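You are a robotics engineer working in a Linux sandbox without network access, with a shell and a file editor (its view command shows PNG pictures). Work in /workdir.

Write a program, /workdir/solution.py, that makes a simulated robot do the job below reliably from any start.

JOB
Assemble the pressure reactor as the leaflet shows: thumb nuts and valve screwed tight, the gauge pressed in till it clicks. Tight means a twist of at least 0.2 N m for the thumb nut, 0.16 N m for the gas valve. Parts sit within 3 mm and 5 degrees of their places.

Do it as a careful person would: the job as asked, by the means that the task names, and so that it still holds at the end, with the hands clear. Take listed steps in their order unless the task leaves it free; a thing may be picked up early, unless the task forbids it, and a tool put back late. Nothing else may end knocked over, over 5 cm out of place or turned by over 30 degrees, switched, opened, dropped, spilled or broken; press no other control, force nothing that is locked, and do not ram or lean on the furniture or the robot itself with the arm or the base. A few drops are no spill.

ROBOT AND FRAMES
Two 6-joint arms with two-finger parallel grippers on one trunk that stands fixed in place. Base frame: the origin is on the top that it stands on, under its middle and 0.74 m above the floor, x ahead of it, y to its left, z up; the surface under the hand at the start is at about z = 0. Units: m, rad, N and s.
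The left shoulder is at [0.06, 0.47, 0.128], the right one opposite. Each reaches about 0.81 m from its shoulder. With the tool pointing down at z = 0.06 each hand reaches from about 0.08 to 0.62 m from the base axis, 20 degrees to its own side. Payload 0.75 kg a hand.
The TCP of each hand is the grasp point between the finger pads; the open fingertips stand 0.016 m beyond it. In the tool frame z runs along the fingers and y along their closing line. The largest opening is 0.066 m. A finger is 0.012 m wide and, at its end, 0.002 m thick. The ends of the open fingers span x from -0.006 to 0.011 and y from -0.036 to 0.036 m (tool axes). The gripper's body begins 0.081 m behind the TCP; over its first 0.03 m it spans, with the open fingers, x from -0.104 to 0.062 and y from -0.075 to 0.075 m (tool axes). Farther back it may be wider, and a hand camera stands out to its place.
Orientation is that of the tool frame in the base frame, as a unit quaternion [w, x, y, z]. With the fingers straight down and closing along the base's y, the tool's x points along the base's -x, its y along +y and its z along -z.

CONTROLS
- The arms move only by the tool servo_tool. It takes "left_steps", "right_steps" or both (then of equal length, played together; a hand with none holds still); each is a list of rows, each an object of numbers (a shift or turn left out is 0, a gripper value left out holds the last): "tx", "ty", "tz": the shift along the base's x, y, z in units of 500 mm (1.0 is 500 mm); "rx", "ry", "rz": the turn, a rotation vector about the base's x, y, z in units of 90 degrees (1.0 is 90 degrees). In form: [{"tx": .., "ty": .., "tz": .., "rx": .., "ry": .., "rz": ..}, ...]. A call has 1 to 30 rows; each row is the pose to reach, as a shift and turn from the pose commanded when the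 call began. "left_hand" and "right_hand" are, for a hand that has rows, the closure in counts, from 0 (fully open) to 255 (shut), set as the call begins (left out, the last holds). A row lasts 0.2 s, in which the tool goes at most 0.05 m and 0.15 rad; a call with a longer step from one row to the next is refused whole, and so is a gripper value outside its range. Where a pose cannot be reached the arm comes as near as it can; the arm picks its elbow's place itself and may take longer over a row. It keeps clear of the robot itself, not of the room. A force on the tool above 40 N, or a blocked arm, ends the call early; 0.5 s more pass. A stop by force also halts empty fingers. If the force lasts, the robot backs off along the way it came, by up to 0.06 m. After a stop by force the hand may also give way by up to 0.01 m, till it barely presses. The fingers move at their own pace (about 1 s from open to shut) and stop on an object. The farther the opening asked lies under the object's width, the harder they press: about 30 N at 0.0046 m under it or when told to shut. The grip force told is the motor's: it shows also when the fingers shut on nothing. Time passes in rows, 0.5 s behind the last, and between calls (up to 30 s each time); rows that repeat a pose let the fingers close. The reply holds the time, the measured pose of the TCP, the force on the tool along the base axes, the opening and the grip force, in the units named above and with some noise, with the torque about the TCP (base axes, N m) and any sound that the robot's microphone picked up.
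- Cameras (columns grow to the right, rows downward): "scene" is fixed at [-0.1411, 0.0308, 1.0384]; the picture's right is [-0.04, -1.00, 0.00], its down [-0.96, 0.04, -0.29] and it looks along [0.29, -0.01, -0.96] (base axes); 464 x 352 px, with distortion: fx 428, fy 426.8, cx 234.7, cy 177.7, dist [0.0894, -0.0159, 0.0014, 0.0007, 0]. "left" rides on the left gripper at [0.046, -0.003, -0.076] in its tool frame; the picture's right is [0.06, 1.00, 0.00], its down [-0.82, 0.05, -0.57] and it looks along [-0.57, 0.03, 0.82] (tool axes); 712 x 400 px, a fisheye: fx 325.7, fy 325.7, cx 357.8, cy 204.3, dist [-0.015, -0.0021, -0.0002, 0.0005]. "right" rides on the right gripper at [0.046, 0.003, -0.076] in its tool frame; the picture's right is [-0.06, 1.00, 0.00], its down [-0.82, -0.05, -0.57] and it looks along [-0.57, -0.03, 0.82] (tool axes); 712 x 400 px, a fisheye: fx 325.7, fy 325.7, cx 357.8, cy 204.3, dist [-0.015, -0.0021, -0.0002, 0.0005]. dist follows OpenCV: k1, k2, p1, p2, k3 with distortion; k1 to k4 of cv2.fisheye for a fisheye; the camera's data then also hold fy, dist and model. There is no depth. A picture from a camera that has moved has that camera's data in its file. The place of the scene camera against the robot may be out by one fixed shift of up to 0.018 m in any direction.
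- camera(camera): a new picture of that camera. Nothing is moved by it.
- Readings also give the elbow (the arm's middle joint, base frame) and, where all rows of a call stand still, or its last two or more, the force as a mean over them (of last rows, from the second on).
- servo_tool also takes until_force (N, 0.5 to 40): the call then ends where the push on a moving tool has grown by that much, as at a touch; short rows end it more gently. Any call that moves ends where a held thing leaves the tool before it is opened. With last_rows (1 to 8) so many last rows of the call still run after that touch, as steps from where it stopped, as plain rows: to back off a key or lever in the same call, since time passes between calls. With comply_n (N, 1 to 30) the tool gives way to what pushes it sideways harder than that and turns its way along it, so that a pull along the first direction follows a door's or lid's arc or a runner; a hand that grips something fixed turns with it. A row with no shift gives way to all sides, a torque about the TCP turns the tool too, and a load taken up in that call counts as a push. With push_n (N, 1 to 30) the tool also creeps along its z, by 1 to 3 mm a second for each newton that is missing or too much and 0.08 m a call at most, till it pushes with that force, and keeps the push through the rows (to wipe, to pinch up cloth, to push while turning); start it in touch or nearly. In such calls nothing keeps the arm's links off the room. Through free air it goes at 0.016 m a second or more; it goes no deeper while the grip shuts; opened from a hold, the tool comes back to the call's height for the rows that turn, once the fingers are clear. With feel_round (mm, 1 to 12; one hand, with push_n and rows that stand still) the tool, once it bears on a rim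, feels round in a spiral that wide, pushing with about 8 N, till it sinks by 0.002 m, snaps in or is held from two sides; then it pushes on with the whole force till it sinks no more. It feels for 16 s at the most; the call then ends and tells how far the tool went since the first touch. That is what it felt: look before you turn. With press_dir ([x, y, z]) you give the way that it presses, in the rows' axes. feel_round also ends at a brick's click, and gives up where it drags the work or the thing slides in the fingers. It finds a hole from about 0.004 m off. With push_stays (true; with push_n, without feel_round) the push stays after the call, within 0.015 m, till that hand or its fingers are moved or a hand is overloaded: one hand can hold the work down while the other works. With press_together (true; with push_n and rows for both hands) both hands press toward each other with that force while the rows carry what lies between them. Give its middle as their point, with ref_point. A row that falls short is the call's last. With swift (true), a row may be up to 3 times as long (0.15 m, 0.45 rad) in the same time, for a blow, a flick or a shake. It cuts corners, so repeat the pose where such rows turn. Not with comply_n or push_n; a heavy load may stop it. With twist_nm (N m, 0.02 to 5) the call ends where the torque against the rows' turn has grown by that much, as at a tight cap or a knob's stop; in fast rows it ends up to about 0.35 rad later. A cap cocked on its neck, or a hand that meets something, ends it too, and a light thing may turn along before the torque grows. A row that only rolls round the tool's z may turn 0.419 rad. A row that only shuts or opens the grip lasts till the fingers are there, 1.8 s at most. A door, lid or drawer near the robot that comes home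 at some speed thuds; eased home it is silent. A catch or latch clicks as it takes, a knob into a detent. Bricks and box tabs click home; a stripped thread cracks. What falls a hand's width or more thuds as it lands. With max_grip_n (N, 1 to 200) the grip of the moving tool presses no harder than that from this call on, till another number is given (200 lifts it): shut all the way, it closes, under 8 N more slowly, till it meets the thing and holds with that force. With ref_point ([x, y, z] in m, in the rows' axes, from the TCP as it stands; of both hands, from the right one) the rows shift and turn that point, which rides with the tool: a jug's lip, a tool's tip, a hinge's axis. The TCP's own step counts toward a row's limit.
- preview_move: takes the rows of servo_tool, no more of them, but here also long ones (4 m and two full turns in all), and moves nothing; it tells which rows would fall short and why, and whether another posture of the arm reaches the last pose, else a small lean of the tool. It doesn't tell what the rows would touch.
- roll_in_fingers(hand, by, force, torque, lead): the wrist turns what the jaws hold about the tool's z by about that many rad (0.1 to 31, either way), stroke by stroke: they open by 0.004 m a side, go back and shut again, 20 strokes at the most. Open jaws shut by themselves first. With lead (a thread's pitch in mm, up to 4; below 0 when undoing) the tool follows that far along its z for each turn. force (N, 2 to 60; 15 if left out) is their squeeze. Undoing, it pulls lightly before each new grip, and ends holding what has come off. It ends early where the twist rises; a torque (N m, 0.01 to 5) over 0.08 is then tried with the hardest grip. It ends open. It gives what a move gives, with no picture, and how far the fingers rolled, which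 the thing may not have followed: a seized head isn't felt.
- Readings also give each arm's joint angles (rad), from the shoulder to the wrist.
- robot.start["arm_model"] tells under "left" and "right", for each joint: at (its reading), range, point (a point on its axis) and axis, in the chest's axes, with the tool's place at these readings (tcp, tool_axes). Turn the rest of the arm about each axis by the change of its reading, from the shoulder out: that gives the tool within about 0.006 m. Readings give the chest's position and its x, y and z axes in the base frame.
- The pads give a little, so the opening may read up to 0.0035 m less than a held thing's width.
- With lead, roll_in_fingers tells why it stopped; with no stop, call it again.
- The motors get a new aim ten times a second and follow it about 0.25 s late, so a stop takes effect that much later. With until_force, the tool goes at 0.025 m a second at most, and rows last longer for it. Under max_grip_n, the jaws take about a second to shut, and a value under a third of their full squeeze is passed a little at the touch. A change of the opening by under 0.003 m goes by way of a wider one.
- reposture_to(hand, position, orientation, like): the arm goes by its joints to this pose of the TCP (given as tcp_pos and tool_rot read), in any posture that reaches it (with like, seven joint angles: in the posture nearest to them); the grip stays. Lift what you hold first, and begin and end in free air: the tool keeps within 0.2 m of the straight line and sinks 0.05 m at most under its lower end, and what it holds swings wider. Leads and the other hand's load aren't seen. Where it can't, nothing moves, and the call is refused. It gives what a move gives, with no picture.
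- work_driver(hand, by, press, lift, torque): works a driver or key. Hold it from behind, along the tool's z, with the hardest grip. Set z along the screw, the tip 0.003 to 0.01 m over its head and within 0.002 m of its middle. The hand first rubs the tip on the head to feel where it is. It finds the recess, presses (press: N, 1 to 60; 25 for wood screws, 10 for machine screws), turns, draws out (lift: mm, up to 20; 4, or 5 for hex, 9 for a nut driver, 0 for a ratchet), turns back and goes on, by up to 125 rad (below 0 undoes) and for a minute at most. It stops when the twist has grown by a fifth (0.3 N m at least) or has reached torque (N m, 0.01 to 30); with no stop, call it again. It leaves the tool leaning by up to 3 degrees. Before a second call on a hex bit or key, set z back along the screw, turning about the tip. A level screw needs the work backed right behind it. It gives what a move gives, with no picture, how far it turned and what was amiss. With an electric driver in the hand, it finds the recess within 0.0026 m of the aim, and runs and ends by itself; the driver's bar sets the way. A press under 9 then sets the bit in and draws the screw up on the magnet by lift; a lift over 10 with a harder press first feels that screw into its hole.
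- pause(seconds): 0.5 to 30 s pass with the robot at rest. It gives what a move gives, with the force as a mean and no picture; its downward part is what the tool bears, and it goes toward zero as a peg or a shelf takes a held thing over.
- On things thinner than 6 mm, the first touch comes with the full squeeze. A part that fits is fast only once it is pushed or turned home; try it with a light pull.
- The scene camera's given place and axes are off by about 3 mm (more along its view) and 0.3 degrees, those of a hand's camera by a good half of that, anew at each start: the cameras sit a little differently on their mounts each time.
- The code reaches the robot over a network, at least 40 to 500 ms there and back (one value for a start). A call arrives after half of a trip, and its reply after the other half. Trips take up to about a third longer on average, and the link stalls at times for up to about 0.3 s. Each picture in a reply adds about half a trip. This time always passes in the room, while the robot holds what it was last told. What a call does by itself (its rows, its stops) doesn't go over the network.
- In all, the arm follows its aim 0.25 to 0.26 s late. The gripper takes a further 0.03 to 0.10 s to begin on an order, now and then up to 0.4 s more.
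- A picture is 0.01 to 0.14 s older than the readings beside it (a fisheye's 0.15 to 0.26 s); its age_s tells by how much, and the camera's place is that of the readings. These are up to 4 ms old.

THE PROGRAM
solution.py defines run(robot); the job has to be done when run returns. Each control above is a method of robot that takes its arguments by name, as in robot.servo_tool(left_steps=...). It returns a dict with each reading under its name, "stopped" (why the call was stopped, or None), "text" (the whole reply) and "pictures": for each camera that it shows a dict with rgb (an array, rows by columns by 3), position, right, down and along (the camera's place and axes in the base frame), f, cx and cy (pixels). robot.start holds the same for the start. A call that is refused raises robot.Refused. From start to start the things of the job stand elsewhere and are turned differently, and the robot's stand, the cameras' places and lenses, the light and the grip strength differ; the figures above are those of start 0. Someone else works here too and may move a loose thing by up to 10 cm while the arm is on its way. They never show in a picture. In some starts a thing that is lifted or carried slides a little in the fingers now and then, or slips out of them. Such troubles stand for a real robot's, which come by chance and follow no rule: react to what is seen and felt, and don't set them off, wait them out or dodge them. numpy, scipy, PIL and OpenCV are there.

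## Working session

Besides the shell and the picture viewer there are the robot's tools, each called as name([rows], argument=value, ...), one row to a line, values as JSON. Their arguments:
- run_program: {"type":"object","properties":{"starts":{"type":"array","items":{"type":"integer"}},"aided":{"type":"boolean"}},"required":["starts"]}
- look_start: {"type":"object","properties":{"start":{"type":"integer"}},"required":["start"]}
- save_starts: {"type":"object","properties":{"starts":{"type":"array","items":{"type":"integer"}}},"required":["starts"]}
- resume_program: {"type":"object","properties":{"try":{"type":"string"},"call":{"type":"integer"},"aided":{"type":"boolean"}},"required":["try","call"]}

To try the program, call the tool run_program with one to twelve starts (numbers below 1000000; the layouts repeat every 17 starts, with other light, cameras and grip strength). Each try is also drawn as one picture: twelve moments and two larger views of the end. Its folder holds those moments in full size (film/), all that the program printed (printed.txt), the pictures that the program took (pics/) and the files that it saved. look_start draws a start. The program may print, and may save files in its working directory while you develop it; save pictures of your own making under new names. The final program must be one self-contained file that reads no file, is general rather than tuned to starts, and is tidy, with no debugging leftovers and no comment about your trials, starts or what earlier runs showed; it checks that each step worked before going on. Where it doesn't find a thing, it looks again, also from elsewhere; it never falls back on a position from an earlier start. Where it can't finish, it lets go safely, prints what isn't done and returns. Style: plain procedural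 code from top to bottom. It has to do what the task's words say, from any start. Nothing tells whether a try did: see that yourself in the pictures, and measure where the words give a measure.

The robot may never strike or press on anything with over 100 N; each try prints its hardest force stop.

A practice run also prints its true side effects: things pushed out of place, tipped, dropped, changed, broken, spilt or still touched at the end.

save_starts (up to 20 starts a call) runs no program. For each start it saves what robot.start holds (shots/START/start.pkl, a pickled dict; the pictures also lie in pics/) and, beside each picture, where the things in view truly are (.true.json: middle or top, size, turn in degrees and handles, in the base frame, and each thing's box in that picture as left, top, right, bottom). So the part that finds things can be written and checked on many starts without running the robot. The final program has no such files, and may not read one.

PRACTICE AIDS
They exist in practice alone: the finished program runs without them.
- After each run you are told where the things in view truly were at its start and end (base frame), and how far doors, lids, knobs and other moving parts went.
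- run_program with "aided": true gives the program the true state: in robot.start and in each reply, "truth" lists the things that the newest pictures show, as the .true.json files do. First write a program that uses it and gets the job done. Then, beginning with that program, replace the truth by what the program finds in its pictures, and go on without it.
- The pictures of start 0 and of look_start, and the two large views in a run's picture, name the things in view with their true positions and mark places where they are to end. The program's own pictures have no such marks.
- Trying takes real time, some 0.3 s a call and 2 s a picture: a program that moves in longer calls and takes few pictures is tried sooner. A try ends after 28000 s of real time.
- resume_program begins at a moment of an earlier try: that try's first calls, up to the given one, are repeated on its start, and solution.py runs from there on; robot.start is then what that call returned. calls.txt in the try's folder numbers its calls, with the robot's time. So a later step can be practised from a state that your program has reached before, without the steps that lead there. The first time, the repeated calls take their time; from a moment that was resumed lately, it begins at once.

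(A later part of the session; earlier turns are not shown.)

```bash
cd /workdir && cat src/g_motion.py src/l_screw.py
```

```text
# ---------------------------------------------------------------- moving the arms

COMMAND, REACHED, BIAS, WAY = {}, {}, {}, {}
IN_STEP = set()
ROW_NAMES, ROW_UNITS = ("rx", "ry", "rz", "tx", "ty", "tz"), np.repeat([np.pi / 2, 0.5], 3)


class Setback(Exception):
    """A step didn't work: the robot looks at how things stand and tries again."""


def joints_for(h, q, T):
    """Joint readings, refined by a finer reading of the tool's pose."""
    F, weights = forward(h, q), np.repeat([1 / 0.0006, 1 / 0.0001], 3)
    A = np.vstack([jacobian(h, q, F[:3, 3]) * weights[:, None], np.eye(6) / 0.001])
    return q + np.linalg.lstsq(A, np.r_[difference(T, F) * weights, np.zeros(6)], rcond=None)[0]


def take_readings(reply):
    STATE["reply"] = reply
    for h in HANDS:
        T = pose(Rotation.from_quat(np.roll(reply[h + "_tool_rot"], -1)).as_matrix(), reply[h + "_tcp_pos"])
        JOINTS[h], OPENING[h] = joints_for(h, np.delete(reply[h + "_joint angles"], 2), T), reply[h + "_opening"]
        if HELD[h]:
            HELD[h]["pose"] = tool(h) @ HELD[h]["grasp"]


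def call(control, **arguments):
    try:
        reply = getattr(STATE["robot"], control)(**arguments)
    except STATE["robot"].Refused as refusal:
        IN_STEP.clear()
        raise Setback(f"{control} was refused: {refusal}")
    take_readings(reply)
    STATE["clicked"] = STATE.get("clicked") or "click" in reply["text"]
    return reply


def friction(h, q):
    """How far each joint lags behind its aim while it moves."""
    return (np.array([0.18, 0.3, 0.42, 0.2, 0.22, 0.18]) + np.abs(weight_torque(h, q)) * [0, 0.125, 0, 0, 0, 0]) * DEG


def droop(h, q):
    return weight_torque(h, q) * [0, 0.23, 0.1, 0, 0, 0] * DEG


def get_in_step(h):
    """Commands the posture that the arm has, so that the pose that rows start from is known exactly."""
    q = JOINTS[h] - droop(h, JOINTS[h])
    T = forward(h, q)
    call("reposture_to", hand=h, position=T[:3, 3].tolist(), like=np.insert(q, 2, 0).tolist(),
         orientation=np.roll(Rotation.from_matrix(T[:3, :3]).as_quat(), 1).tolist())
    COMMAND[h], REACHED[h], BIAS[h], WAY[h] = q, JOINTS[h], np.zeros(6), np.zeros(6)
    IN_STEP.add(h)


def send(h, aims, **options):
    """Plays joint aims as rows. Tells whether they all ran."""
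    rows = difference(forward(h, np.array(aims)), forward(h, COMMAND[h])) / ROW_UNITS
    reply = call("servo_tool", **{h + "_steps": [dict(zip(ROW_NAMES, row)) for row in rows.tolist()]}, **options)
    cut_short = bool(reply["stopped"]) or "out of reach" in reply["text"]
    COMMAND[h], REACHED[h] = JOINTS[h] if cut_short else aims[-1], JOINTS[h]
    if cut_short:
        IN_STEP.clear()
    if "left the tool" in str(reply["stopped"]):
        raise Setback("a part slipped out of the fingers")
    return not cut_short


def drive(h, path, touching=False, **options):
    """Leads the joints along a path of readings, aiming past it by the lag that friction and weight cause."""
    start = last = JOINTS[h]
    lead = np.clip(COMMAND[h] - start + droop(h, start) - BIAS[h], -friction(h, start), friction(h, start))
    aims = []
    for q in path:
        lead = np.where(np.abs(q - last) > 0.04 * DEG, np.sign(q - last) * friction(h, q), lead)
        aims.append(q + lead - droop(h, q) + BIAS[h])
        last = q
    aims, WAY[h] = between(h, [COMMAND[h], *aims], 0.047)[1:], lead / friction(h, last)
    if not all(send(h, aims[k:k + 30], **options) for k in range(0, len(aims), 30)):
        return False
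    if not touching:
        q, limit = JOINTS[h], friction(h, JOINTS[h])
        lag = COMMAND[h] - q + droop(h, q) - BIAS[h]
        went = (q - start) * np.sign(lead) > 0.15 * DEG
        BIAS[h] = 0.85 * BIAS[h] + np.where(went, 0.45 * (lag - lead), 0.5 * (lag - 0.9 * np.clip(lag, -limit, limit)))
        if np.abs(BIAS[h]).max() > 2.5 * DEG:
            IN_STEP.discard(h)
            return False
    return True


def travel(h, goal, **options):
    """Takes the arm through free air to a posture."""
    for _ in range(2):
        if h not in IN_STEP:
            get_in_step(h)
        path = None if np.isnan(goal).any() else route(h, goal)
        if path is None:
            raise Setback(f"the {h} arm has no free way")
        if drive(h, [path[:2].mean(0), *path[1:], goal], **options):
            return
    raise Setback(f"the {h} arm was held up on its way")


def along(h, T, step):
    """Postures along the straight line from the tool's pose to another."""
    start, way = tool(h), difference(T, tool(h))
    rows = int(max(norm(way[3:]) / step, norm(way[:3]) / 0.08)) + 1
    path = reading(h, np.array([nudged(start, way * (k + 1) / rows, start[:3, 3]) for k in range(rows)]))
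    if np.isnan(path).any():
        raise Setback(f"the {h} arm is at the end of its reach")
    return path


def glide(h, T, step=0.01, **options):
    return drive(h, along(h, T, step), **options)


def miss_at(h, T, point):
    """The turn, and the shift of a point on the tool, that are left to a pose."""
    return difference(T @ shift(point), tool(h) @ shift(point))


def nudge(h, T, point=(0, 0, 0), step=5 * MM):
    """One short step toward a pose, aimed for a point on the tool. Joints that needn't turn are eased, so that they stay."""
    q, miss, weights = JOINTS[h], miss_at(h, T, point), np.repeat([1 / (0.5 * DEG), 1 / (0.15 * MM)], 3)
    miss = np.r_[0.5 * miss[:3], 0.6 * miss[3:5], np.clip(0.8 * miss[5], -step, step)]
    A, drag = jacobian(h, bent(h, q), (tool(h) @ shift(point))[:3, 3]) * weights[:, None], friction(h, q)
    change, least = np.zeros(6), np.array([0.03, 0.03, 0.06, 0.1, 0.06, 0.3]) * DEG
    for _ in range(3):
        reluctance = np.where(change * WAY[h] < 0, drag / (0.35 * DEG) ** 2, 1 / (3 * DEG))
        change = np.linalg.lstsq(np.vstack([A, np.diag(reluctance)]), np.r_[miss * weights, np.zeros(6)], rcond=None)[0]
    way = np.where(np.abs(change) > least, np.sign(change), 0.5 * WAY[h])
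    aim = COMMAND[h] + q - REACHED[h] + change + 0.7 * (way - WAY[h]) * drag
    WAY[h] = way
    if not send(h, between(h, [COMMAND[h], aim], 0.047)[1:]):
        raise Setback(f"the {h} hand met something")


def settle(h, T, across=1 * MM, height=1.5 * MM, point=(0, 0, 0)):
    """Brings the tool to a pose near by, with corrections till it is within the bounds."""
    if norm(miss_at(h, T, point)[3:]) > 6 * MM and not glide(h, T):
        raise Setback(f"the {h} hand met something")
    for _ in range(5):
        miss = miss_at(h, T, point)
        if norm(miss[3:5]) < across and abs(miss[5]) < height and norm(miss[:3]) < 1.5 * DEG:
            return
        nudge(h, T, point)


def eased(h):
    """The aim at which no joint is pressed to turn either way."""
    WAY[h] = np.zeros(6)
    return JOINTS[h] - droop(h, JOINTS[h]) + BIAS[h]


def ease_off(h):
    send(h, between(h, [COMMAND[h], eased(h)], 0.047)[1:])


def jaws(h, opening):
    """The option that sets the fingers to an opening."""
    return {h + "_hand": int(np.clip((0.066 - opening) / 0.000262, 0, 255))}


def set_fingers(h, opening):
    send(h, [COMMAND[h]], **jaws(h, opening))


def poised(position, heading, slope=66 * DEG):
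    """Tool poses whose camera looks along a heading and down by a slope; at 66 degrees the fingers point down."""
    return pose(p=position) @ turn(2, heading) @ turn(1, slope - 66 * DEG) @ DOWN


def park(h):
    """Takes a hand up and aside, out of the other's way."""
    side = -SIGN[h]
    if norm(tool(h)[:3, 3] - [0.17, side * 0.31, 0.27]) > 0.02:
        travel(h, reading(h, poised([0.17, side * 0.31, 0.27], -side * 30 * DEG)))
    if not HELD[h] and OPENING[h] < 0.06:
        set_fingers(h, 0.066)


def make_way(h):
    """Parks the other hand, and this one before it if it is in the way."""
    try:
        park(OTHER[h])
    except Setback:
        park(h)
        park(OTHER[h])


# ---------------------------------------------------------------- screwing

# For turning a part: the fingertips' height, the part's width, and how far it surely runs free (rad).
THREADS = dict(nut=(0.148, 25.2 * MM, 30), valve=(0.181, 25.2 * MM, 12))
TURNED = {name: 0.0 for name in PARTS}
FULL_ROLL, PITCH = 2.7, 1.25 * MM


def upright(h, tips):
    """The posture with the fingertips at a place, and the tool as near to upright as the arm's reach allows."""
    outward = tips - SHOULDER[h]
    leans = turn(2, np.arctan2(outward[1], outward[0])) @ turn(1, -np.arange(0, 14, 0.5) * DEG)
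    q = reading(h, shift(tips) @ leans @ DOWN @ shift(0, 0, -0.016))
    return q[np.argmax(q[:, 2] > UPPER_BEND + 19 * DEG)]


def rolled(h, q, roll):
    """The tool's pose in a posture, with the wrist at a roll, counted clockwise."""
    return forward(h, bent(h, np.r_[q[:5], SIGN[h] * roll]))


def roll_of(h):
    return SIGN[h] * JOINTS[h][5]


def spin(h, angle, drop=0.0):
    """Rolls the wrist, with the other joints eased but for a light push down."""
    start = eased(h)
    start[:5] += np.linalg.lstsq(jacobian(h, start, tool(h)[:3, 3])[:, :5], np.r_[np.zeros(5), -drop], rcond=None)[0]
    start[5] = COMMAND[h][5]
    rolls = np.linspace(0, SIGN[h] * angle, int(abs(angle) / 0.38) + 2)[1:]
    if not send(h, [*between(h, [COMMAND[h], start], 0.047)[1:], *start + np.outer(rolls, np.eye(6)[5])]):
        raise Setback(f"the {h} wrist was held up")


def twist_felt(h):
    """The torque with which the work resists a clockwise turn."""
    return -np.dot(STATE["reply"][h + "_wrist_torque"], forward(h, JOINTS[h])[:3, 2])


def first_roll(h, name, q):
    """The roll at which a stroke begins: far back, and for the valve square to its flats."""
    if name != "valve":
        return -FULL_ROLL
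    ahead = yaw(rolled(h, q, -FULL_ROLL) @ DOWN) - yaw(seat_of(name) @ SEATED[name])
    return -FULL_ROLL + ahead % np.pi


def stroke(h, name, torque):
    """Turns the part between the fingers as far as the wrist goes, or till it resists with the torque. Tells if it did."""
    felt, width = 0, OPENING[h]
    while felt < torque and roll_of(h) < FULL_ROLL - 0.1:
        before, free = roll_of(h), THREADS[kind_of(name)][2] - TURNED[name]
        step = max(free, 0.9) if felt < 0.06 and torque < 0.12 else np.clip(6 * (torque - felt), 0.2, 0.4)
        spin(h, min(step, FULL_ROLL - before), 3 * MM)
        felt, gone = twist_felt(h), roll_of(h) - before
        TURNED[name] += gone
        height = max(SEATED[name][2, 3] - PITCH * gone / (2 * np.pi), HEIGHTS[kind_of(name)][2])
        set_seated(name, shift(height * Z) @ turn(2, yaw(SEATED[name]) - gone))
        if abs(OPENING[h] - width) > 3 * MM:
            raise Setback(f"the fingers slid off the {name}")
    return felt >= torque


def screw(name, torque):
    """Turns a nut or the valve down, stroke by stroke, till it resists with the torque."""
    height, width, _ = THREADS[kind_of(name)]
    tips = (seat_of(name) @ shift(height * Z))[:3, 3]
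    h, clear = min(HANDS, key=lambda h: norm(SHOULDER[h] - tips)), 0.036 * Z
    make_way(h)
    q = upright(h, tips + clear)
    travel(h, np.r_[q[:5], SIGN[h] * first_roll(h, name, q)], **jaws(h, width + 16 * MM))
    fit_reactor([photograph(h)])
    tips = (seat_of(name) @ shift(height * Z))[:3, 3]
    try:
        for _ in range(16):
            q = upright(h, tips)
            settle(h, rolled(h, q, roll_of(h)), 1.2 * MM, 1.5 * MM, 0.016 * Z)
            if not grip(h, width):
                raise Setback(f"the fingers missed the {name}")
            tight = stroke(h, name, torque)
            tips[:2] += 0.5 * ((tool(h) @ shift(0.016 * Z))[:2, 3] - tips[:2])
            ease_off(h)
            set_fingers(h, width + 16 * MM)
            if tight:
                return
            if name == "valve":
                glide(h, rolled(h, upright(h, tips + 0.02 * Z), roll_of(h)))
            spin(h, first_roll(h, name, q) - roll_of(h))
        raise Setback(f"the {name} doesn't get tight")
    finally:
        if OPENING[h] < width + 10 * MM:
            ease_off(h)
            set_fingers(h, width + 16 * MM)
        glide(h, rolled(h, upright(h, tips + clear), roll_of(h)), touching=True)
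```

```bash
cd /workdir && cat src/k_handle.py src/j_plan.py
```

```text
# ---------------------------------------------------------------- picking and placing

SEATED, BARE_REACTOR = {}, SHAPES["reactor"]
MASS = dict(head=0.7, valve=0.12, liner=0.08, gauge=0.08)
PLAY = 9 * MM


def all_but(*things):
    return [other for other in THINGS.values() if not any(other is thing for thing in things)]


def confirm(thing, views):
    """Corrects a resting thing's pose by new pictures; a setback if they don't show it there."""
    trial = body(thing["kind"], thing["pose"], resting_doubt(thing["pose"], 4 * MM))
    fit([trial], views, [4, 3, 2.5, 2, 1.5, 1.2, 1.2, 1.2], all_but(thing))
    if trial["match"] < 0.42:
        thing["lost"] = True
        raise Setback(f"the {thing['kind']} isn't where it was")
    thing["pose"] = trial["pose"]


def grip(h, width):
    """Shuts the fingers; tells whether they hold something that wide."""
    set_fingers(h, 0)
    return -5 * MM < OPENING[h] - width < 4 * MM


def back_off(h, far=0.045):
    """Draws the hand back along its fingers, or as much of that as the arm can."""
    for share in (1, 0.6, 0.3):
        T = tool(h) @ shift(0, 0, -share * far)
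        if not np.isnan(reading(h, T)).any():
            return glide(h, T, touching=True)
    return False


def let_go(h):
    if HELD[h]:
        HELD[h].pop("grasp")
    HELD[h], LOAD[h] = None, 0.0
    set_fingers(h, OPENING[h] + PLAY + 2 * MM)
    back_off(h)


def pick(name, grasp):
    """Looks at a part, takes it with a grasp and lifts it."""
    thing, h = THINGS[name], str(grasp["hand"])
    make_way(h)
    before = grasp["tool"] @ shift(0, 0, -0.045)
    coming = dict(pose=thing["pose"] @ before @ MOUNT[h])
    views = look_at(h, points_of(thing), solids_of(all_but(thing)), (0.16, 0.2, 0.25), (35, 50, 65), [coming])
    if views:
        confirm(thing, views)
    travel(h, reading(h, thing["pose"] @ before), **jaws(h, grasp["opening"]))
    confirm(thing, views + [photograph(h)])
    settle(h, thing["pose"] @ before, 2 * MM, 4 * MM)
    T = thing["pose"] @ grasp["tool"]
    settle(h, T, 1 * MM, 1 * MM)
    if norm(tool(h)[:3, 3] - T[:3, 3]) > 3 * MM or not grip(h, grasp["width"]):
        set_fingers(h, grasp["opening"])
        back_off(h)
        thing.update(lost=True, failures=thing.get("failures", 0) + 1)
        raise Setback(f"the fingers missed the {name}")
    offset = (inverse(tool(h)) @ T)[:3, 3] * [1, 0, 1]
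    thing.update(grasp=shift(offset) @ inverse(grasp["tool"]), width=OPENING[h], origin=thing["pose"])
    HELD[h], LOAD[h] = thing, MASS.get(thing["kind"], 0.0)
    glide(h, shift(0.05 * Z) @ tool(h), touching=True)
    check_hold(h)


def check_hold(h):
    if OPENING[h] < HELD[h]["width"] - 6 * MM:
        raise Setback(f"the {HELD[h]['kind']} slipped out")


def holding(h, T):
    """The tool's pose at which the thing in the hand has a pose."""
    return T @ inverse(HELD[h]["grasp"])


def put_down(h, goal):
    """Sets the thing in the hand on the bench."""
    thing = HELD[h]
    travel(h, reading(h, holding(h, shift(0.04 * Z) @ goal)))
    check_hold(h)
    thing["doubt"] = [0.06] * 3 + [2 * MM] * 3
    fit([thing], [photograph(h)], [3, 2, 1.5, 1.2], all_but(thing))
    thing["grasp"] = inverse(tool(h)) @ thing["pose"]
    settle(h, holding(h, shift(6 * MM * Z) @ goal), 2 * MM, 3 * MM)
    glide(h, holding(h, shift(-2.5 * MM * Z) @ goal), 3 * MM, touching=True)
    thing["pose"] = goal
    let_go(h)


def set_seated(name, T):
    """Makes a part, at a pose relative to its seat, one with the reactor's shape; None takes it off again."""
    THINGS.pop(name, None)
    if T is None:
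        THINGS[name] = body(kind_of(name), seat_of(name) @ SEATED.pop(name))
    else:
        SEATED[name] = T
    SHAPES["reactor"] = joined(BARE_REACTOR, *[placed(SHAPES[kind_of(part)], SEATS[part] @ place) for part, place in SEATED.items()])


def side_views(h, name, count):
    """Pictures that the other hand takes of a part's seat, from the side; with a count of 0, one from where it is."""
    helper, views = OTHER[h], []
    line = apply(seat_of(name), np.outer(HEIGHTS[kind_of(name)][0] + np.arange(-8, 26, 4) * MM, Z))
    for _ in range(count):
        views += look_at(helper, line, surroundings(helper, [THINGS.get(name)]), (0.17, 0.21, 0.26), (6, 16, 28), views)
    return [dict(view, doubt=[0.007] * 3 + [3 * MM] * 3, drift=forward(h, bent(h, view["q"][h])) @ inverse(tool(h)))
            for view in views or [photograph(helper)]]


def fit_reactor(views):
    """Finds the reactor's pose as the arm that took the last picture has it, and the other camera's places."""
    reactor = THINGS["reactor"]
    reactor.update(pose=STATE["reactor"], doubt=[0.006, 0.006, 0.012] + [3 * MM] * 3)
    fit([reactor], views, [5, 4, 3, 2.5, 2, 1.5], all_but(reactor))
    if reactor["match"] < 0.35 or norm(difference(reactor["pose"], STATE["reactor"])[3:]) > 10 * MM:
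        reactor["pose"] = STATE["reactor"]
        raise Setback("the reactor doesn't show well enough")


def measure(h, name, count):
    """Finds how the part in the hand and the reactor lie to each other."""
    reactor, part = THINGS["reactor"], HELD[h]
    views = side_views(h, name, count) + [photograph(h)]
    check_hold(h)
    fit_reactor(views)
    part["doubt"] = [0.07] * 3 + [3 * MM] * 3
    fit([part], [dict(view, doubt=None) for view in views], [5, 4, 3, 2.5, 2, 2], all_but(part))
    fit([reactor, part], views, [2, 1.5, 1.2, 1.2], all_but(reactor, part))
    if part["match"] < 0.35:
        raise Setback(f"the {name} doesn't sit well in the fingers")
    part["grasp"] = inverse(tool(h)) @ part["pose"]


def height_of(thing):
    return (inverse(THINGS["reactor"]["pose"]) @ thing["pose"])[2, 3]


def bring(h, name):
    """Carries the part in the hand over its seat. Gives the heading that it is to have there."""
    part, (goals, rise) = HELD[h], goals_of(name)
    option = np.array([(h, inverse(part["grasp"]), part["width"], 0, 0)], GRASP)
    over = reading(h, holding(h, shift(rise * Z) @ goals))
    scores = ease(goals, option, surroundings(without=[part]), rise, PLAY)[:, 0] - 0.03 * norm(np.nan_to_num(over) - JOINTS[h])
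    best = np.argmax(scores)
    if not np.isfinite(scores[best]):
        raise Setback(f"the {name} can't be put in as it is held")
    travel(h, over[best])
    check_hold(h)
    return HEADINGS.get(name, ANY_HEADING)[best]


def lower(h, line, height, patience=7 * MM):
    """Lowers the part in the hand along a line in short steps, to a height or till it has stood fast for a while."""
    part, stalled = HELD[h], 0
    while height_of(part) > height + 0.7 * MM and stalled < patience and not STATE["clicked"]:
        before = height_of(part)
        nudge(h, holding(h, line @ shift((before - 5 * MM) * Z)), part["grasp"][:3, 3], 2 * MM)
        check_hold(h)
        stalled = max(0, stalled + 2 * MM - 1.2 * (before - height_of(part)))


def insert(h, name):
    """Leads the part in the hand onto its seat with light touches, looking between them, and lowers it."""
    part, (touch, release, _) = HELD[h], HEIGHTS[kind_of(name)]
    heading = bring(h, name)

    def hover(height):
        settle(h, holding(h, seat_of(name) @ heading @ shift(height * Z)), 1.5 * MM, 2.5 * MM, part["grasp"][:3, 3])

    hover(touch + 16 * MM)
    measure(h, name, 2)
    for attempt in range(10):
        hover(touch + 7 * MM)
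        measure(h, name, 2 * (attempt == 5))
        line = seat_of(name) @ shift(*turn(2, 2.4 * attempt)[:3, 0] * 0.6 * MM * np.sqrt(max(attempt - 1, 0))) @ heading
        STATE["clicked"] = False
        lower(h, line, touch - 5 * MM)
        if height_of(part) < touch - 3.5 * MM:
            if height_of(part) > release + 10 * MM:
                glide(h, shift((release + 4 * MM - height_of(part)) * Z) @ tool(h), 4 * MM, touching=True)
            if name == "gauge":
                lower(h, line, release - 4 * MM, 22 * MM)
            else:
                lower(h, line, release, 5 * MM)
            if STATE["clicked"] if name == "gauge" else height_of(part) < release + 3 * MM:
                return ease_off(h)
        glide(h, shift((touch + 10 * MM - height_of(part)) * Z) @ tool(h), 4 * MM, touching=True)
    raise Setback(f"the {name} didn't go in")


def inspect(h, name, heights):
    """Looks at a part that should be on its seat, best at the first of the heights. Gives its pose relative to the seat."""
    heading = turn(2, yaw(inverse(seat_of(name)) @ THINGS[name]["pose"]))
    views = side_views(h, name, 0) + [photograph(h)]
    set_seated(name, shift(heights[0] * Z) @ heading)
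    try:
        fit_reactor(views)
    finally:
        set_seated(name, None)
    part = THINGS[name]
    trials = [body(part["kind"], seat_of(name) @ shift(height * Z) @ heading, [0.04, 0.04, 0.1] + [2 * MM] * 3) for height in heights]
    for trial in trials:
        fit([trial], [dict(view, doubt=None) for view in views], [3, 2.5, 2, 1.5, 1.2, 1.2], all_but(part))
    best = max(trials, key=lambda trial: trial["match"] + 0.05 * (trial is trials[0]))
    if best["match"] < 0.35:
        part["lost"] = True
        raise Setback(f"the {name} doesn't show on its seat")
    part["pose"] = best["pose"]
    return inverse(seat_of(name)) @ best["pose"]


def fetch(name):
    """Gets a part into a hand that can put it on the reactor, by way of the bench if need be. Gives that hand."""
    for _ in range(4):
        if THINGS.get(name, dict(lost=True)).get("lost"):
            search(name)
        grasp, stopover = plan(name)
        pick(name, grasp)
        if stopover is None:
            return str(grasp["hand"])
        put_down(str(grasp["hand"]), stopover)
    raise Setback(f"the {name} couldn't be turned the right way")


def put_on(name):
    """Puts a part on the reactor, lets go and checks that it sits there."""
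    touch, release, end = HEIGHTS[kind_of(name)]
    rest = release if kind_of(name) in ("nut", "valve") else end
    h = next((h for h in HANDS if HELD[h]), None) or fetch(name)
    insert(h, name)
    let_go(h)
    T = inspect(h, name, [rest, *{release, touch} - {rest}])
    crown = -lowest(placed(SHAPES[kind_of(name)], DOWN)) * Z
    miss = apply(T, crown[None])[0] - crown - rest * Z
    if abs(miss[2]) > 2.5 * MM or (rest == end and (norm(miss[:2]) > 3 * MM or tilt(T) > 5 * DEG)) or tilt(T) > 15 * DEG:
        raise Setback(f"the {name} doesn't sit right")
    set_seated(name, shift(rest * Z) @ turn(2, yaw(T)))


# ---------------------------------------------------------------- choosing grasps

GRASP = np.dtype([("hand", "U5"), ("tool", float, (4, 4)), ("width", float), ("opening", float), ("cost", float)])


def grasps(kind, frame, width, depth, cost=0.0, azimuths=range(0, 360, 15)):
    """Grasps across a feature whose axis is the frame's z, with the fingertips by depth past its middle (in mm).
    Each comes with the fingers well open, and at a higher cost narrow and shallow for cramped places."""
    pitch, azimuth = grid(np.arange(-168, 181, 12), azimuths)
    found, fingers = [], hand_balls(width * MM)
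    for play, reach, extra in ((8, depth, 0), (4.5, 0.6 * depth, 0.3)):
        tools = frame @ turn(2, azimuth * DEG) @ turn(1, pitch * DEG) @ DOWN @ shift(0, 0, (reach - 16) * MM)
        tools = tools[(distance(SHAPES[kind], apply(tools, fingers[:, :3])) - fingers[:, 3]).min(1) > -1.2 * MM]
        found += [(h, T, width * MM, min(width + 2 * play, 66) * MM, cost + extra + 1.2 * slant)
                  for h in HANDS for T, slant in zip(tools, tilt(tools @ DOWN))]
    return np.array(found, GRASP)


GRASPS = {
    "liner": grasps("liner", shift(0, 0, 0.077), 44, 11), "lid": grasps("lid", shift(0, 0, 0.011), 44, 4),
    "gasket": grasps("gasket", shift(0, 0, 0.003), 58, 6), "head": grasps("head", shift(0, 0, 0.0175), 52, 5),
    "nut": np.r_[grasps("nut", shift(0, 0, 0.025), 25.2, 7), grasps("nut", shift(0, 0, 0.009), 16, 5, 0.5)],
    "valve": np.r_[grasps("valve", shift(0, 0, 0.033), 25.2, 8, 0, (0, 180)), grasps("valve", shift(0, 0, 0.052), 18, 5, 0.3)],
    "gauge": np.r_[grasps("gauge", shift(0, 0, 0.05), 21.6, 8, 0, (90, 270)),
                   grasps("gauge", shift(0, 0, 0.05) @ SIDEWAYS, 49.6, 6, 0.3)],
}
# Heights of a part's foot over the reactor's: where it first touches, where it is let go, and where it ends.
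HEIGHTS = {"liner": (0.112, 0.056, 0.032), "lid": (0.123, 0.118, 0.117), "gasket": (0.132, 0.12, 0.112),
           "head": (0.14, 0.118, 0.118), "nut": (0.14, 0.134, 0.1265), "valve": (0.16, 0.154, 0.149),
           "gauge": (0.209, 0.196, 0.196)}
SEATS = {name: STUDS[NUTS.index(name)] if name in NUTS else np.eye(4) for name in PARTS}
ANY_HEADING = attitudes([0], range(0, 360, 15))
HEADINGS = dict(head=attitudes([0], range(0, 360, 90)), gauge=attitudes([0], [180]))
LYING = attitudes([90], [0], range(0, 360, 30))
RESTING = dict(nut=np.vstack([attitudes([0, 180], [0]), LYING]), liner=np.vstack([attitudes([0], [0]), LYING]),
               valve=np.vstack([attitudes([0], [0]), LYING[3::3]]), lid=attitudes([0, 180], [0]),
               gauge=np.vstack([LYING[::6], attitudes([65], [0], [90, 270])]))


def seat_of(name):
    """The foot of the upright line on which a part belongs."""
    return THINGS["reactor"]["pose"] @ SEATS[name]


def goals_of(name):
    """The poses at which a part may be let go on the reactor, and how far over them it is brought first."""
    touch, release, _ = HEIGHTS[kind_of(name)]
    return seat_of(name) @ shift(release * Z) @ HEADINGS.get(name, ANY_HEADING), max(touch, 0.13) + 0.03 - release


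def reserve(q):
    """How far postures are from the joints' limits and from stretched ones: 1 is ample, 0 or less too near."""
    limits = np.minimum(q - LOW, HIGH - q).min(-1) - 0.15
    least = np.min([limits / 0.3, (q[..., 2] - UPPER_BEND - 17 * DEG) / (15 * DEG), (q[..., 4] - 0.35) / 0.25], 0)
    return np.minimum(np.nan_to_num(least), 1)


def ease(poses, options, solids, rise, play=None):
    """For each pose of a part and each grasp: the room and reach for coming to it and rising from it, up to 2, or -inf."""
    tools, scores = poses[:, None] @ options["tool"], np.full((len(poses), len(options)), -np.inf)
    openings = options["opening"] if play is None else options["width"] + play
    for h, opening in set(zip(options["hand"], openings)):
        where = np.nonzero((options["hand"] == h) & (openings == opening) & (reserve(solve_arm(h, tools)) > 0))
        T = tools[where]
        q = reading(h, np.array([T, T @ shift(0, 0, -0.02), T @ shift(0, 0, -0.045), shift(rise * Z) @ T]))
        reach = reserve(q).min(0)
        gap = np.where(reach > 0, 0.008, 0)
        for postures in q[:3]:
            able = gap > 1.5 * MM
            gap[able] = np.minimum(gap[able], room(h, postures[able], hand_balls(opening), solids))
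        scores[where] = np.where(gap > 1.5 * MM, gap / 0.008 + reach, -np.inf)
    return scores


def placings(name, options, others):
    """For each grasp, how well it serves to put a part on the reactor."""
    goals, rise = goals_of(name)
    if name in HEADINGS:
        return ease(goals, options, others, rise, 9 * MM).max(0)
    traits = np.c_[options["hand"] == "left", options["width"], options["tool"][:, 2]].round(4) + 0.0
    _, first, alike = np.unique(traits, axis=0, return_index=True, return_inverse=True)
    return ease(goals, options[first], others, rise, 9 * MM).max(0)[alike]


def free_spots(thing, others):
    """Places on the bench that are well clear of everything else, those near the middle first."""
    spots = np.transpose(grid(np.arange(0.08, 0.44, 0.02), np.arange(-0.34, 0.35, 0.02), [STATE["level"]]))
    size = 0.8 * norm(points_of(thing) - middle(thing)).max()
    gaps = np.min([distance(others, spots + height * Z) for height in (0.006, 0.05, 0.11)], 0) - size
    merit, chosen = np.where(gaps > 0.012, 4 * np.minimum(gaps, 0.07) - norm(spots - [0.2, 0, 0]), -np.inf), []
    while len(chosen) < 7 and np.isfinite(merit.max()):
        chosen.append(spots[merit.argmax()])
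        merit[norm(spots - chosen[-1]) < 0.07] = -np.inf
    return np.reshape(chosen, (-1, 3))


def shortlist(rest, goals, options, scores):
    """For each place on the bench, the four grasps that promise most by their scores and the arms' reach alone."""
    balls, promise = hand_balls(options["width"].min() + 9 * MM), np.full((len(goals), len(options)), -np.inf)
    above = (apply(rest @ options["tool"], balls[:, :3])[..., 2] - balls[:, 3]).min(1) > 1.5 * MM
    for h in HANDS:
        able = above & np.isfinite(scores) & (options["hand"] == h)
        reach = reserve(solve_arm(h, shift(0, 0, 0.03) @ goals[:, None] @ options["tool"][able]))
        promise[:, able] = np.where(reach > 0, reach + scores[able], -np.inf)
    best = np.argsort(-promise, 1)[:, :4]
    return best, promise.max(1)


def relay(thing, options, picks, places, others):
    """The grasp and the place on the bench by which a part gets nearest to being put on the reactor, and their score."""
    kind, spots, ideas = thing["kind"], free_spots(thing, others), []
    for T in RESTING.get(kind, [np.eye(4)]):
        rest = resting(kind, T)
        goals = (pose(p=spots)[:, None] @ ANY_HEADING @ rest).reshape(-1, 4, 4)
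        (first, there), (second, onward) = (shortlist(rest, goals, options, scores) for scores in (picks, places - options["cost"]))
        order = np.argsort(-np.minimum(there, 2) - np.maximum(onward, -3))
        ideas += [(goals[k], first[k], second[k]) for k in order[:60:4] if np.isfinite(there[k])]
    best = (-np.inf, None, None)
    for goal, first, second in ideas:
        there = np.minimum(picks[first] + ease(goal[None], options[first], others, 0.04)[0], 2.5)
        onward = (places - options["cost"])[second] + ease(goal[None], options[second], others, 0.05)[0]
        score = min(there.max(), onward.max()) if np.isfinite(onward.max()) else there.max() - 9 + (goal[2, 2] > thing["pose"][2, 2] + 0.3)
        if score > best[0]:
            best = (score, options[first[there.argmax()]], goal)
    return best


def plan(name):
    """A grasp for a part, and a place on the bench if it has to be put down and taken anew on its way."""
    thing = THINGS[name]
    options, others = GRASPS[thing["kind"]], surroundings(without=[thing])
    picks = ease(thing["pose"][None], options, surroundings(), 0.05)[0]
    places = placings(name, options, others)
    direct = picks + places - options["cost"] - thing.get("failures", 0) * np.random.default_rng().random(len(options))
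    score, grasp, goal = (-np.inf, None, None) if direct.max() > 1.2 else relay(thing, options, picks - options["cost"] / 3, places, others)
    if score - 0.7 > direct.max():
        return grasp, goal
    if not np.isfinite(direct.max()):
        raise Setback(f"the {name} can't be grasped where it is")
    return options[direct.argmax()], None
```

```bash
cd /workdir && cat src/h_look.py src/i_stock.py tmp/dbg.py
```

```text
# ---------------------------------------------------------------- taking pictures

# Where the left hand stands for the survey (x, y, z), and its camera's heading and slope; the right one mirrors it.
SURVEY = [(0.20, 0.21, 0.21, 100, 100), (0.16, 0.10, 0.24, 65, 50), (0.29, 0.33, 0.25, 45, 100), (0.30, 0.07, 0.23, 5, 80),
          (0.14, 0.15, 0.24, -30, 50), (0.16, 0.35, 0.22, -25, 55), (0.32, 0.36, 0.24, -70, 60), (0.27, 0.35, 0.22, -105, 50),
          (0.36, 0.26, 0.24, -150, 60), (0.34, 0.09, 0.23, -185, 95)]


def place_of(picture):
    """The camera's pose as the robot reads it."""
    u, _, v = np.linalg.svd(np.c_[picture["right"], picture["down"], picture["along"]])
    return pose(u @ v, picture["position"])


def align(view):
    """Sets a view's joints and pose from the camera's place at the moment of the picture."""
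    h = view["hand"]
    view["q"][h] = joints_for(h, view["q"][h], view["read"] @ inverse(MOUNT[h]))
    view["pose"] = camera_pose(h, view["q"][h])
    return view


def photograph(h):
    picture = STATE["robot"].camera(camera=h)["pictures"][h]
    LENS[h] = dict({key: picture[key] for key in ("f", "fy", "cx", "cy", "dist")}, size=picture["rgb"].shape[1::-1])
    view = dict(hand=h, rgb=np.ascontiguousarray(picture["rgb"]), read=place_of(picture), q=dict(JOINTS), opening=dict(OPENING))
    return align(view) if h in MOUNT else view


def sweep(h):
    """Pictures of one hand's side of the bench."""
    side, views = -SIGN[h], []
    make_way(h)
    for x, y, z, heading, slope in SURVEY:
        try:
            travel(h, reading(h, poised([x, side * y, z], side * heading * DEG, slope * DEG)), **jaws(h, 4 * MM))
        except Setback:
            continue
        views.append(photograph(h))
    return views


def survey():
    """Looks over the whole bench with both hands, and learns the arms' errors and the light from the pictures."""
    FURNITURE["unseen"] = block((120, 700), (-700, 700), (0, 160), BLACK, edges=False)
    views = []
    for h in HANDS:
        own = sweep(h)
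        if len(own) < len(SURVEY) / 2:
            raise Setback(f"the {h} hand couldn't look round")
        mounts = np.array([inverse(forward(h, view["q"][h])) @ view["read"] for view in own])
        MOUNT[h] = pose(Rotation.from_matrix(mounts[:, :3, :3]).mean().as_matrix(), mounts[:, :3, 3].mean(0))
        views += map(align, own)
    del FURNITURE["unseen"]
    calibrate(views)
    balance(views)
    return views


def viewpoint(h, points, solids, distances, slopes, taken):
    """The posture from which a camera best sees points, unlike the views already taken; None if there is none."""
    centre = points.mean(0)
    far, heading, slope = grid(distances, np.arange(0, 360, 15) * DEG, np.array(slopes) * DEG)
    T = poised(np.zeros(3), heading, slope)
    gaze = T[:, :3, :3] @ turn(1, -24 * DEG)[:3, 2]
    eyes = centre - far[:, None] * gaze
    T[:, :3, 3] = eyes - T[:, :3, :3] @ MOUNT[h][:3, 3]
    q = reading(h, T)
    merit = -2 * far - 0.04 * norm(np.nan_to_num(q) - JOINTS[h])
    for view in taken:
        merit -= 0.9 * (gaze @ unit(centre - view["pose"][:3, 3])) ** 4
    free = np.flatnonzero(room(h, q, carried(h), surroundings(h)) > 0.024)
    for k in free:
        merit[k] += (cast(solids, eyes[k], unit(points - eyes[k]))[0] > norm(points - eyes[k]) - 5 * MM).mean()
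    return next((q[k] for k in free[np.argsort(-merit[free])][:5] if route(h, q[k]) is not None), None)


def look_at(h, points, solids, distances, slopes, taken=()):
    """A picture of points past the solids, as a list that is empty where the arm has no place to stand."""
    if OPENING[h] < 0.06:
        set_fingers(h, 0.066)
    goal = viewpoint(h, points, solids, distances, slopes, taken)
    if goal is None:
        return []
    travel(h, goal)
    return [photograph(h)]


def points_of(thing):
    return apply(thing["pose"], inner_points(thing["kind"])[::3])


# ---------------------------------------------------------------- taking stock

NUTS = ("first nut", "second nut", "third nut", "fourth nut")
PARTS = ("head", "gasket", "liner", "lid", *NUTS, "valve", "gauge")
SUPPORTS = dict(board=(0,), head=(0.02, 0.012, 0), gasket=(0.026, 0.012, 0))
BENCH_BOX = np.array([[-0.06, -0.48, 0], [0.6, 0.54, 0.106]])


def kind_of(name):
    return name.split()[-1]


def find_parts(names, views, box, supports=None):
    """Looks for parts in a box of space, and notes those that it finds."""
    field = gather(views, *box, 4 * MM, joined(POLE, solids_of(THINGS.values())))
    for name in names:
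        kind = kind_of(name)
        thing = find(kind, field, supports or SUPPORTS.get(kind, (0, 0.012)))
        if thing:
            THINGS[name] = thing
            if kind == "gasket" and abs(thing["pose"][2, 3] - 0.026) < 0.007:
                THINGS.setdefault("stand", body("stand", thing["pose"]))


def take_stock(views):
    """Finds the reactor, what stands round it and the parts."""
    THINGS.clear()
    field = gather(views, (0.1, -0.6, 0), (0.7, 0.4, 0.125), 8 * MM, POLE)
    for kind in ("reactor", "leaflet"):
        thing = find(kind, field, [0])
        if thing is None:
            raise Setback(f"the {kind} wasn't found")
        THINGS[kind] = thing
    find_parts(("first board", "second board", *PARTS), views, BENCH_BOX)
    feet = np.array([lowest(solids_of([thing])) for thing in THINGS.values()])
    STATE["level"] = np.median(feet[np.argsort(np.abs(feet))[:7]])
    STATE["reactor"] = THINGS["reactor"]["pose"]
    behind, beside = THINGS["leaflet"]["pose"][0, 3], THINGS["reactor"]["pose"][1, 3]
    FURNITURE["wall"] = block((0, 200), (-900, 900), (0, 900), WHITE, shift(behind + 0.13, 0, 0), False)
    FURNITURE["equipment"] = joined(*[block((160, 900), ends, (0, 210), WHITE, shift(0, beside, 0), False)
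                                      for ends in ((-900, -440), (580, 900))])


def search_round(name, place):
    """Looks for a part near the place where it was last, from several sides."""
    ring = apply(turn(2, np.arange(8) * 45 * DEG), np.array([[0.04, 0, 0.02], [0.1, 0, 0.02]])).reshape(-1, 3) + [*place[:2], 0]
    FURNITURE["unseen"] = block((-150, 150), (-150, 150), (0, 90), BLACK, shift(*place[:2], 0), False)
    views = []
    for h in sorted(HANDS, key=lambda h: norm(SHOULDER[h] - place)):
        make_way(h)
        for _ in range(3):
            views += look_at(h, ring, solids_of(THINGS.values()), (0.25, 0.31), (45, 60, 75), views)
        find_parts([name], views, (np.r_[place[:2] - 0.16, 0], np.r_[place[:2] + 0.16, 0.106]))
        if name in THINGS:
            break
    del FURNITURE["unseen"]
    axis = THINGS["reactor"]["pose"][:2, 3]
    if name not in THINGS and norm(place[:2] - axis) < 0.15:
        find_parts([name], views, (np.r_[axis - 0.08, 0.1], np.r_[axis + 0.08, 0.24]), (0.112, 0.127, 0.14))


def search(name):
    """Finds a part that isn't where it was thought to be: first near there, then all over the bench."""
    if name in THINGS:
        search_round(name, middle(THINGS.pop(name)))
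    if name not in THINGS:
        find_parts([name], [view for h in HANDS for view in sweep(h)], BENCH_BOX)
    if name not in THINGS:
        raise Setback(f"the {name} wasn't found")
# ---- development hooks (not part of the final program)
import pickle,time,traceback,copy,os
np.set_printoptions(linewidth=220,suppress=True,precision=2)
FL=open('log.txt','w',buffering=1); PK=open('views.pkl','wb'); DBG=dict(n=0,v=0,truth=None,depth=0); FT=open('fits.pkl','wb'); CK=open('ck.pkl','wb')
def say(*a): print('%d t%.0f c%.0f'%(DBG['n'],STATE.get('reply',{}).get('time',0),time.process_time()),*a,file=FL)
def mm(v): return (np.asarray(v)*1e3).round(1)
def sound(r): return [l[:200] for l in r['text'].split('\n') if not l.startswith(('left_','right_','chest','time','left joints','right joints','stops so far'))]
class Proxy:
    def __init__(s,r): s.r=r; s.Refused=r.Refused; s.start=r.start
    def __getattr__(s,k):
        def f(**kw):
            r=getattr(s.r,k)(**kw); DBG['n']+=1; DBG['truth']=r.get('truth')
            if k not in('camera',) and sound(r): say('TEXT',k,sound(r))
            return r
        return f
def hook(name,after=None,before=None):
    f=globals()[name]
    def g(*a,**k):
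        if before: before(*a,**k)
        try: r=f(*a,**k)
        except Setback as e:
            if not getattr(e,'said',0): say('SETBACK in',name,e); e.said=1
            raise
        if after: after(r,*a,**k)
        return r
    globals()[name]=g
def _ph(v,h):
    v['truth']=DBG['truth']; v['n']=DBG['v']; v['call']=DBG['n']; DBG['v']+=1
    pickle.dump(dict(v,rgb=cv2.imencode('.png',v['rgb'])[1]),PK); PK.flush()
hook('photograph',_ph)
def strip(t): return {k:v for k,v in t.items() if k in('kind','pose','doubt','match','shown','error','tally')}
def _f0(things,views,blurs,others=()):
    DBG['f0']=[strip(t) for t in things],[(v['n'],v['pose'],v.get('doubt')) for v in views]
def _f1(r,things,views,blurs,others=()):
    if DBG.get('finding'): return
    pickle.dump(dict(call=DBG['n'],t0=DBG['f0'][0],v0=DBG['f0'][1],t1=[strip(t) for t in things],v1=[v['pose'] for v in views],blurs=blurs,others=[strip(t) for t in others],seated=dict(SEATED),cal=(LENS,MOUNT,ERRORS,GAIN,LOAD)),FT); FT.flush(); DBG['k']=DBG.get('k',-1)+1
    say('  fit#%d'%DBG['k'],[v['n'] for v in views],*['%s m%.2f n%d d%s r%s e%s'%(t['kind'],t['match'],t['shown'],mm(middle(t)-middle(u)),(rotvec(t['pose']@inverse(u['pose']))/DEG).round(1),mm(t['error'][3:])) for t,u in zip(things,DBG['f0'][0])])
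hook('fit',_f1,_f0)
hook('find',lambda r,k,*a:(DBG.update(finding=0),say('find',k,r and (mm(middle(r)),round(tilt(r['pose'])/DEG),round(float(r['match']),2)))),lambda *a:DBG.update(finding=1))
hook('plan',lambda r,n:say('PLAN',n,r[0]['hand'],'w',mm(r[0]['width']),'open',mm(r[0]['opening']),'slant',round(tilt(r[0]['tool']@DOWN)/DEG),'at',mm(middle(THINGS[n])),'relay',None if r[1] is None else (mm(r[1][:3,3]),round(tilt(r[1])/DEG))))
def rel(h):
    t=HELD[h]
    if not t: return ''
    n=[k for k,v in THINGS.items() if v is t][0]; T=inverse(seat_of(n))@t['pose']
    return 'seat %s tilt %.1f'%(mm(T[:3,3]),tilt(T)/DEG) if norm(T[:2,3])<.03 else ''
def _gl(r,h,T,*a,**k):
    if not DBG['depth']: say('  glide',h,mm(difference(tool(h),T)[3:]),rel(h),STATE['reply'][h+'_contact_force'],mm(OPENING[h]),'' if r else 'CUT')
hook('glide',_gl)
def _se(r,h,T,across=0,height=0,point=(0,0,0)):
    n=DBG['n']-DBG['depth']; DBG['depth']=0; e=-miss_at(h,T,point); say('  settle',h,n,mm(e[3:]),(e[:3]/DEG).round(1),rel(h),STATE['reply'][h+'_contact_force'])
hook('settle',_se,lambda *a,**k:DBG.update(depth=DBG['n']))
hook('grip',lambda r,h,w:say('  grip',h,mm(OPENING[h]),mm(w),STATE['reply'][h+'_grip_force'],r))
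hook('travel',lambda r,h,g,**k:say('  travel',h,mm(tool(h)[:3,3]),mm(difference(forward(h,JOINTS[h]),forward(h,g))[3:])) if THINGS else 0)
hook('measure',lambda r,h,n,c:say('MEASURE',n,rel(h)))
hook('inspect',lambda T,h,n,*a,**k:say('INSPECT',n,mm(T[:3,3]),'tilt %.1f yaw %.1f'%(tilt(T)/DEG,yaw(T)/DEG)))
for _n in('pick','insert','put_down','search','put_on'): hook(_n,None,lambda *a,_n=_n:say(_n.upper(),*[x for x in a if isinstance(x,str)]))
KEEP='THINGS FURNITURE SEATED LENS MOUNT ERRORS GAIN LOAD HELD COMMAND REACHED BIAS WAY IN_STEP TURNED'.split()
def checkpoint(tag):
    pickle.dump(dict(tag=tag,n=DBG['n'],level=STATE['level'],anchor=STATE['reactor'],shape=SHAPES['reactor'],**{k:globals()[k] for k in KEEP+[k for k in('PROGRESS',) if k in globals()]}),CK); CK.flush(); say('CHECKPOINT',tag)
def loadall(f):
    o=[]; f=open(f,'rb')
    while True:
        try: o.append(pickle.load(f))
        except EOFError: return o
def restore(run,n):
    c=[c for c in loadall('/workdir/runs/%s/ck.pkl'%run) if c['n']==n][-1]
    for k in [k for k in KEEP if k in c]: globals()[k].clear(); globals()[k].update(c[k])
    STATE['reactor']=c.get('anchor',THINGS['reactor']['pose'])
    STATE['level']=c['level']; SHAPES['reactor']=c['shape']; DBG['n']=n
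MV=open('mov.pkl','wb')
def _s0(h,aims,**k): DBG['s0']=(JOINTS[h],COMMAND[h],BIAS[h],h in IN_STEP)
def _s1(r,h,aims,**k):
    R=STATE['reply']; pickle.dump(dict(n=DBG['n'],h=h,q0=DBG['s0'][0],c0=DBG['s0'][1],bias=DBG['s0'][2],instep=DBG['s0'][3],aims=np.array(aims),q=JOINTS[h],ok=r,load=LOAD[h],opt=k,force=R[h+'_contact_force'],torque=R[h+'_wrist_torque'],t=R['time'],touching=DBG.get('touching')),MV); MV.flush()
hook('send',_s1,_s0)
hook('drive',None,lambda h,p,touching=False,**k:DBG.update(touching=touching))

def true_of(n):
    w={'nut':'thumb nut','valve':'gas valve','gauge':'pressure gauge','head':'reactor head','lid':'liner lid','liner':'white liner','gasket':'red gasket'}[kind_of(n)]
    T=[t for t in DBG['truth'] or [] if t['name']==w]
    if not T: return ''
    t=min(T,key=lambda t:norm(np.array(t['centre'][:2])-seat_of(n)[:2,3])); return 'TRUE %s %s yaw %s tilt %s z %s'%(n,t['centre'],t['yaw'],t['tilt'],t['foot_top_z'])
def _sp(r,h,a,drop=0):
    n=DBG.get('name'); say('  spin %.2f felt %.3f lag %.2f turned %.1f'%(a,twist_felt(h),SIGN[h]*(COMMAND[h]-JOINTS[h])[5]/DEG,TURNED[n]),mm((inverse(seat_of(n))@tool(h)@shift(0,0,.016))[:3,3]),STATE['reply'][h+'_contact_force'],mm(OPENING[h]),true_of(n),true_of('head')[-28:])
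hook('spin',_sp)
hook('screw',None,lambda n,t:(DBG.update(name=n),say('SCREW',n,t)))
def _nu(r,h,T,*a,**k):
    if not DBG['depth']: say('    nudge',rel(h),STATE['reply'][h+'_contact_force'],HELD[h] and true_of([k for k,v in THINGS.items() if v is HELD[h]][0]))
hook('nudge',_nu)
```

resume_program(try="032_start121", call=505, aided=true)

```text
start 121: the program ran to its end; ended at 1105 s after 83 calls; force stops 1, the hardest at 54 N; side effects: pr valve is still touched; picture: runs/035_start121/film.png
truly, at the start (base frame, m): white liner middle [0.395, 0.383, 0.046], turned 78.0 degrees; liner lid middle [0.259, 0.453, 0.008], turned -63.0 degrees; red gasket middle [0.137, 0.251, 0.029], turned -76.0 degrees; reactor head middle [0.244, 0.278, 0.041], turned -76.0 degrees; thumb nut middle [0.389, 0.154, 0.016], turned 154.0 degrees; thumb nut middle [0.186, 0.046, 0.016], turned -145.0 degrees; thumb nut middle [0.336, 0.009, 0.016], turned -149.0 degrees; thumb nut middle [0.09, -0.012, 0.016], turned -80.0 degrees; gas valve middle [0.332, -0.201, 0.042], turned 20.0 degrees; pressure gauge middle [0.25, 0.012, 0.038], turned -17.0 degrees; green sample tube middle [0.309, -0.415, 0.101], turned -90.0 degrees; yellow sample tube middle [0.257, -0.415, 0.101], turned -90.0 degrees; red sample tube middle [0.361, -0.415, 0.101], turned -90.0 degrees; blue sample tube middle [0.413, -0.415, 0.101], turned -90.0 degrees; parts board middle [0.2, 0.267, 0.016], turned -76.0 degrees; tube holder middle [0.335, -0.415, 0.026], turned -90.0 degrees
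truly, at the end (base frame, m): white liner middle [0.285, 0.091, 0.078], turned -5.0 degrees; liner lid middle [0.285, 0.091, 0.125], turned -149.0 degrees; red gasket middle [0.285, 0.09, 0.115], turned -97.0 degrees; reactor head middle [0.24, 0.263, 0.041], turned 48.0 degrees; thumb nut middle [0.389, 0.154, 0.016], turned 154.0 degrees; thumb nut middle [0.186, 0.046, 0.016], turned -145.0 degrees; thumb nut middle [0.256, 0.119, 0.15], turned 155.0 degrees; thumb nut middle [0.09, -0.012, 0.016], turned -80.0 degrees; gas valve middle [0.286, 0.099, 0.211], turned 75.0 degrees; pressure gauge middle [0.25, 0.012, 0.038], turned -17.0 degrees; parts board middle [0.2, 0.267, 0.016], turned -76.0 degrees; leaflet middle [0.521, -0.03, 0.133], turned -91.0 degrees; parts board middle [0.286, -0.149, 0.012], turned -86.0 degrees
```

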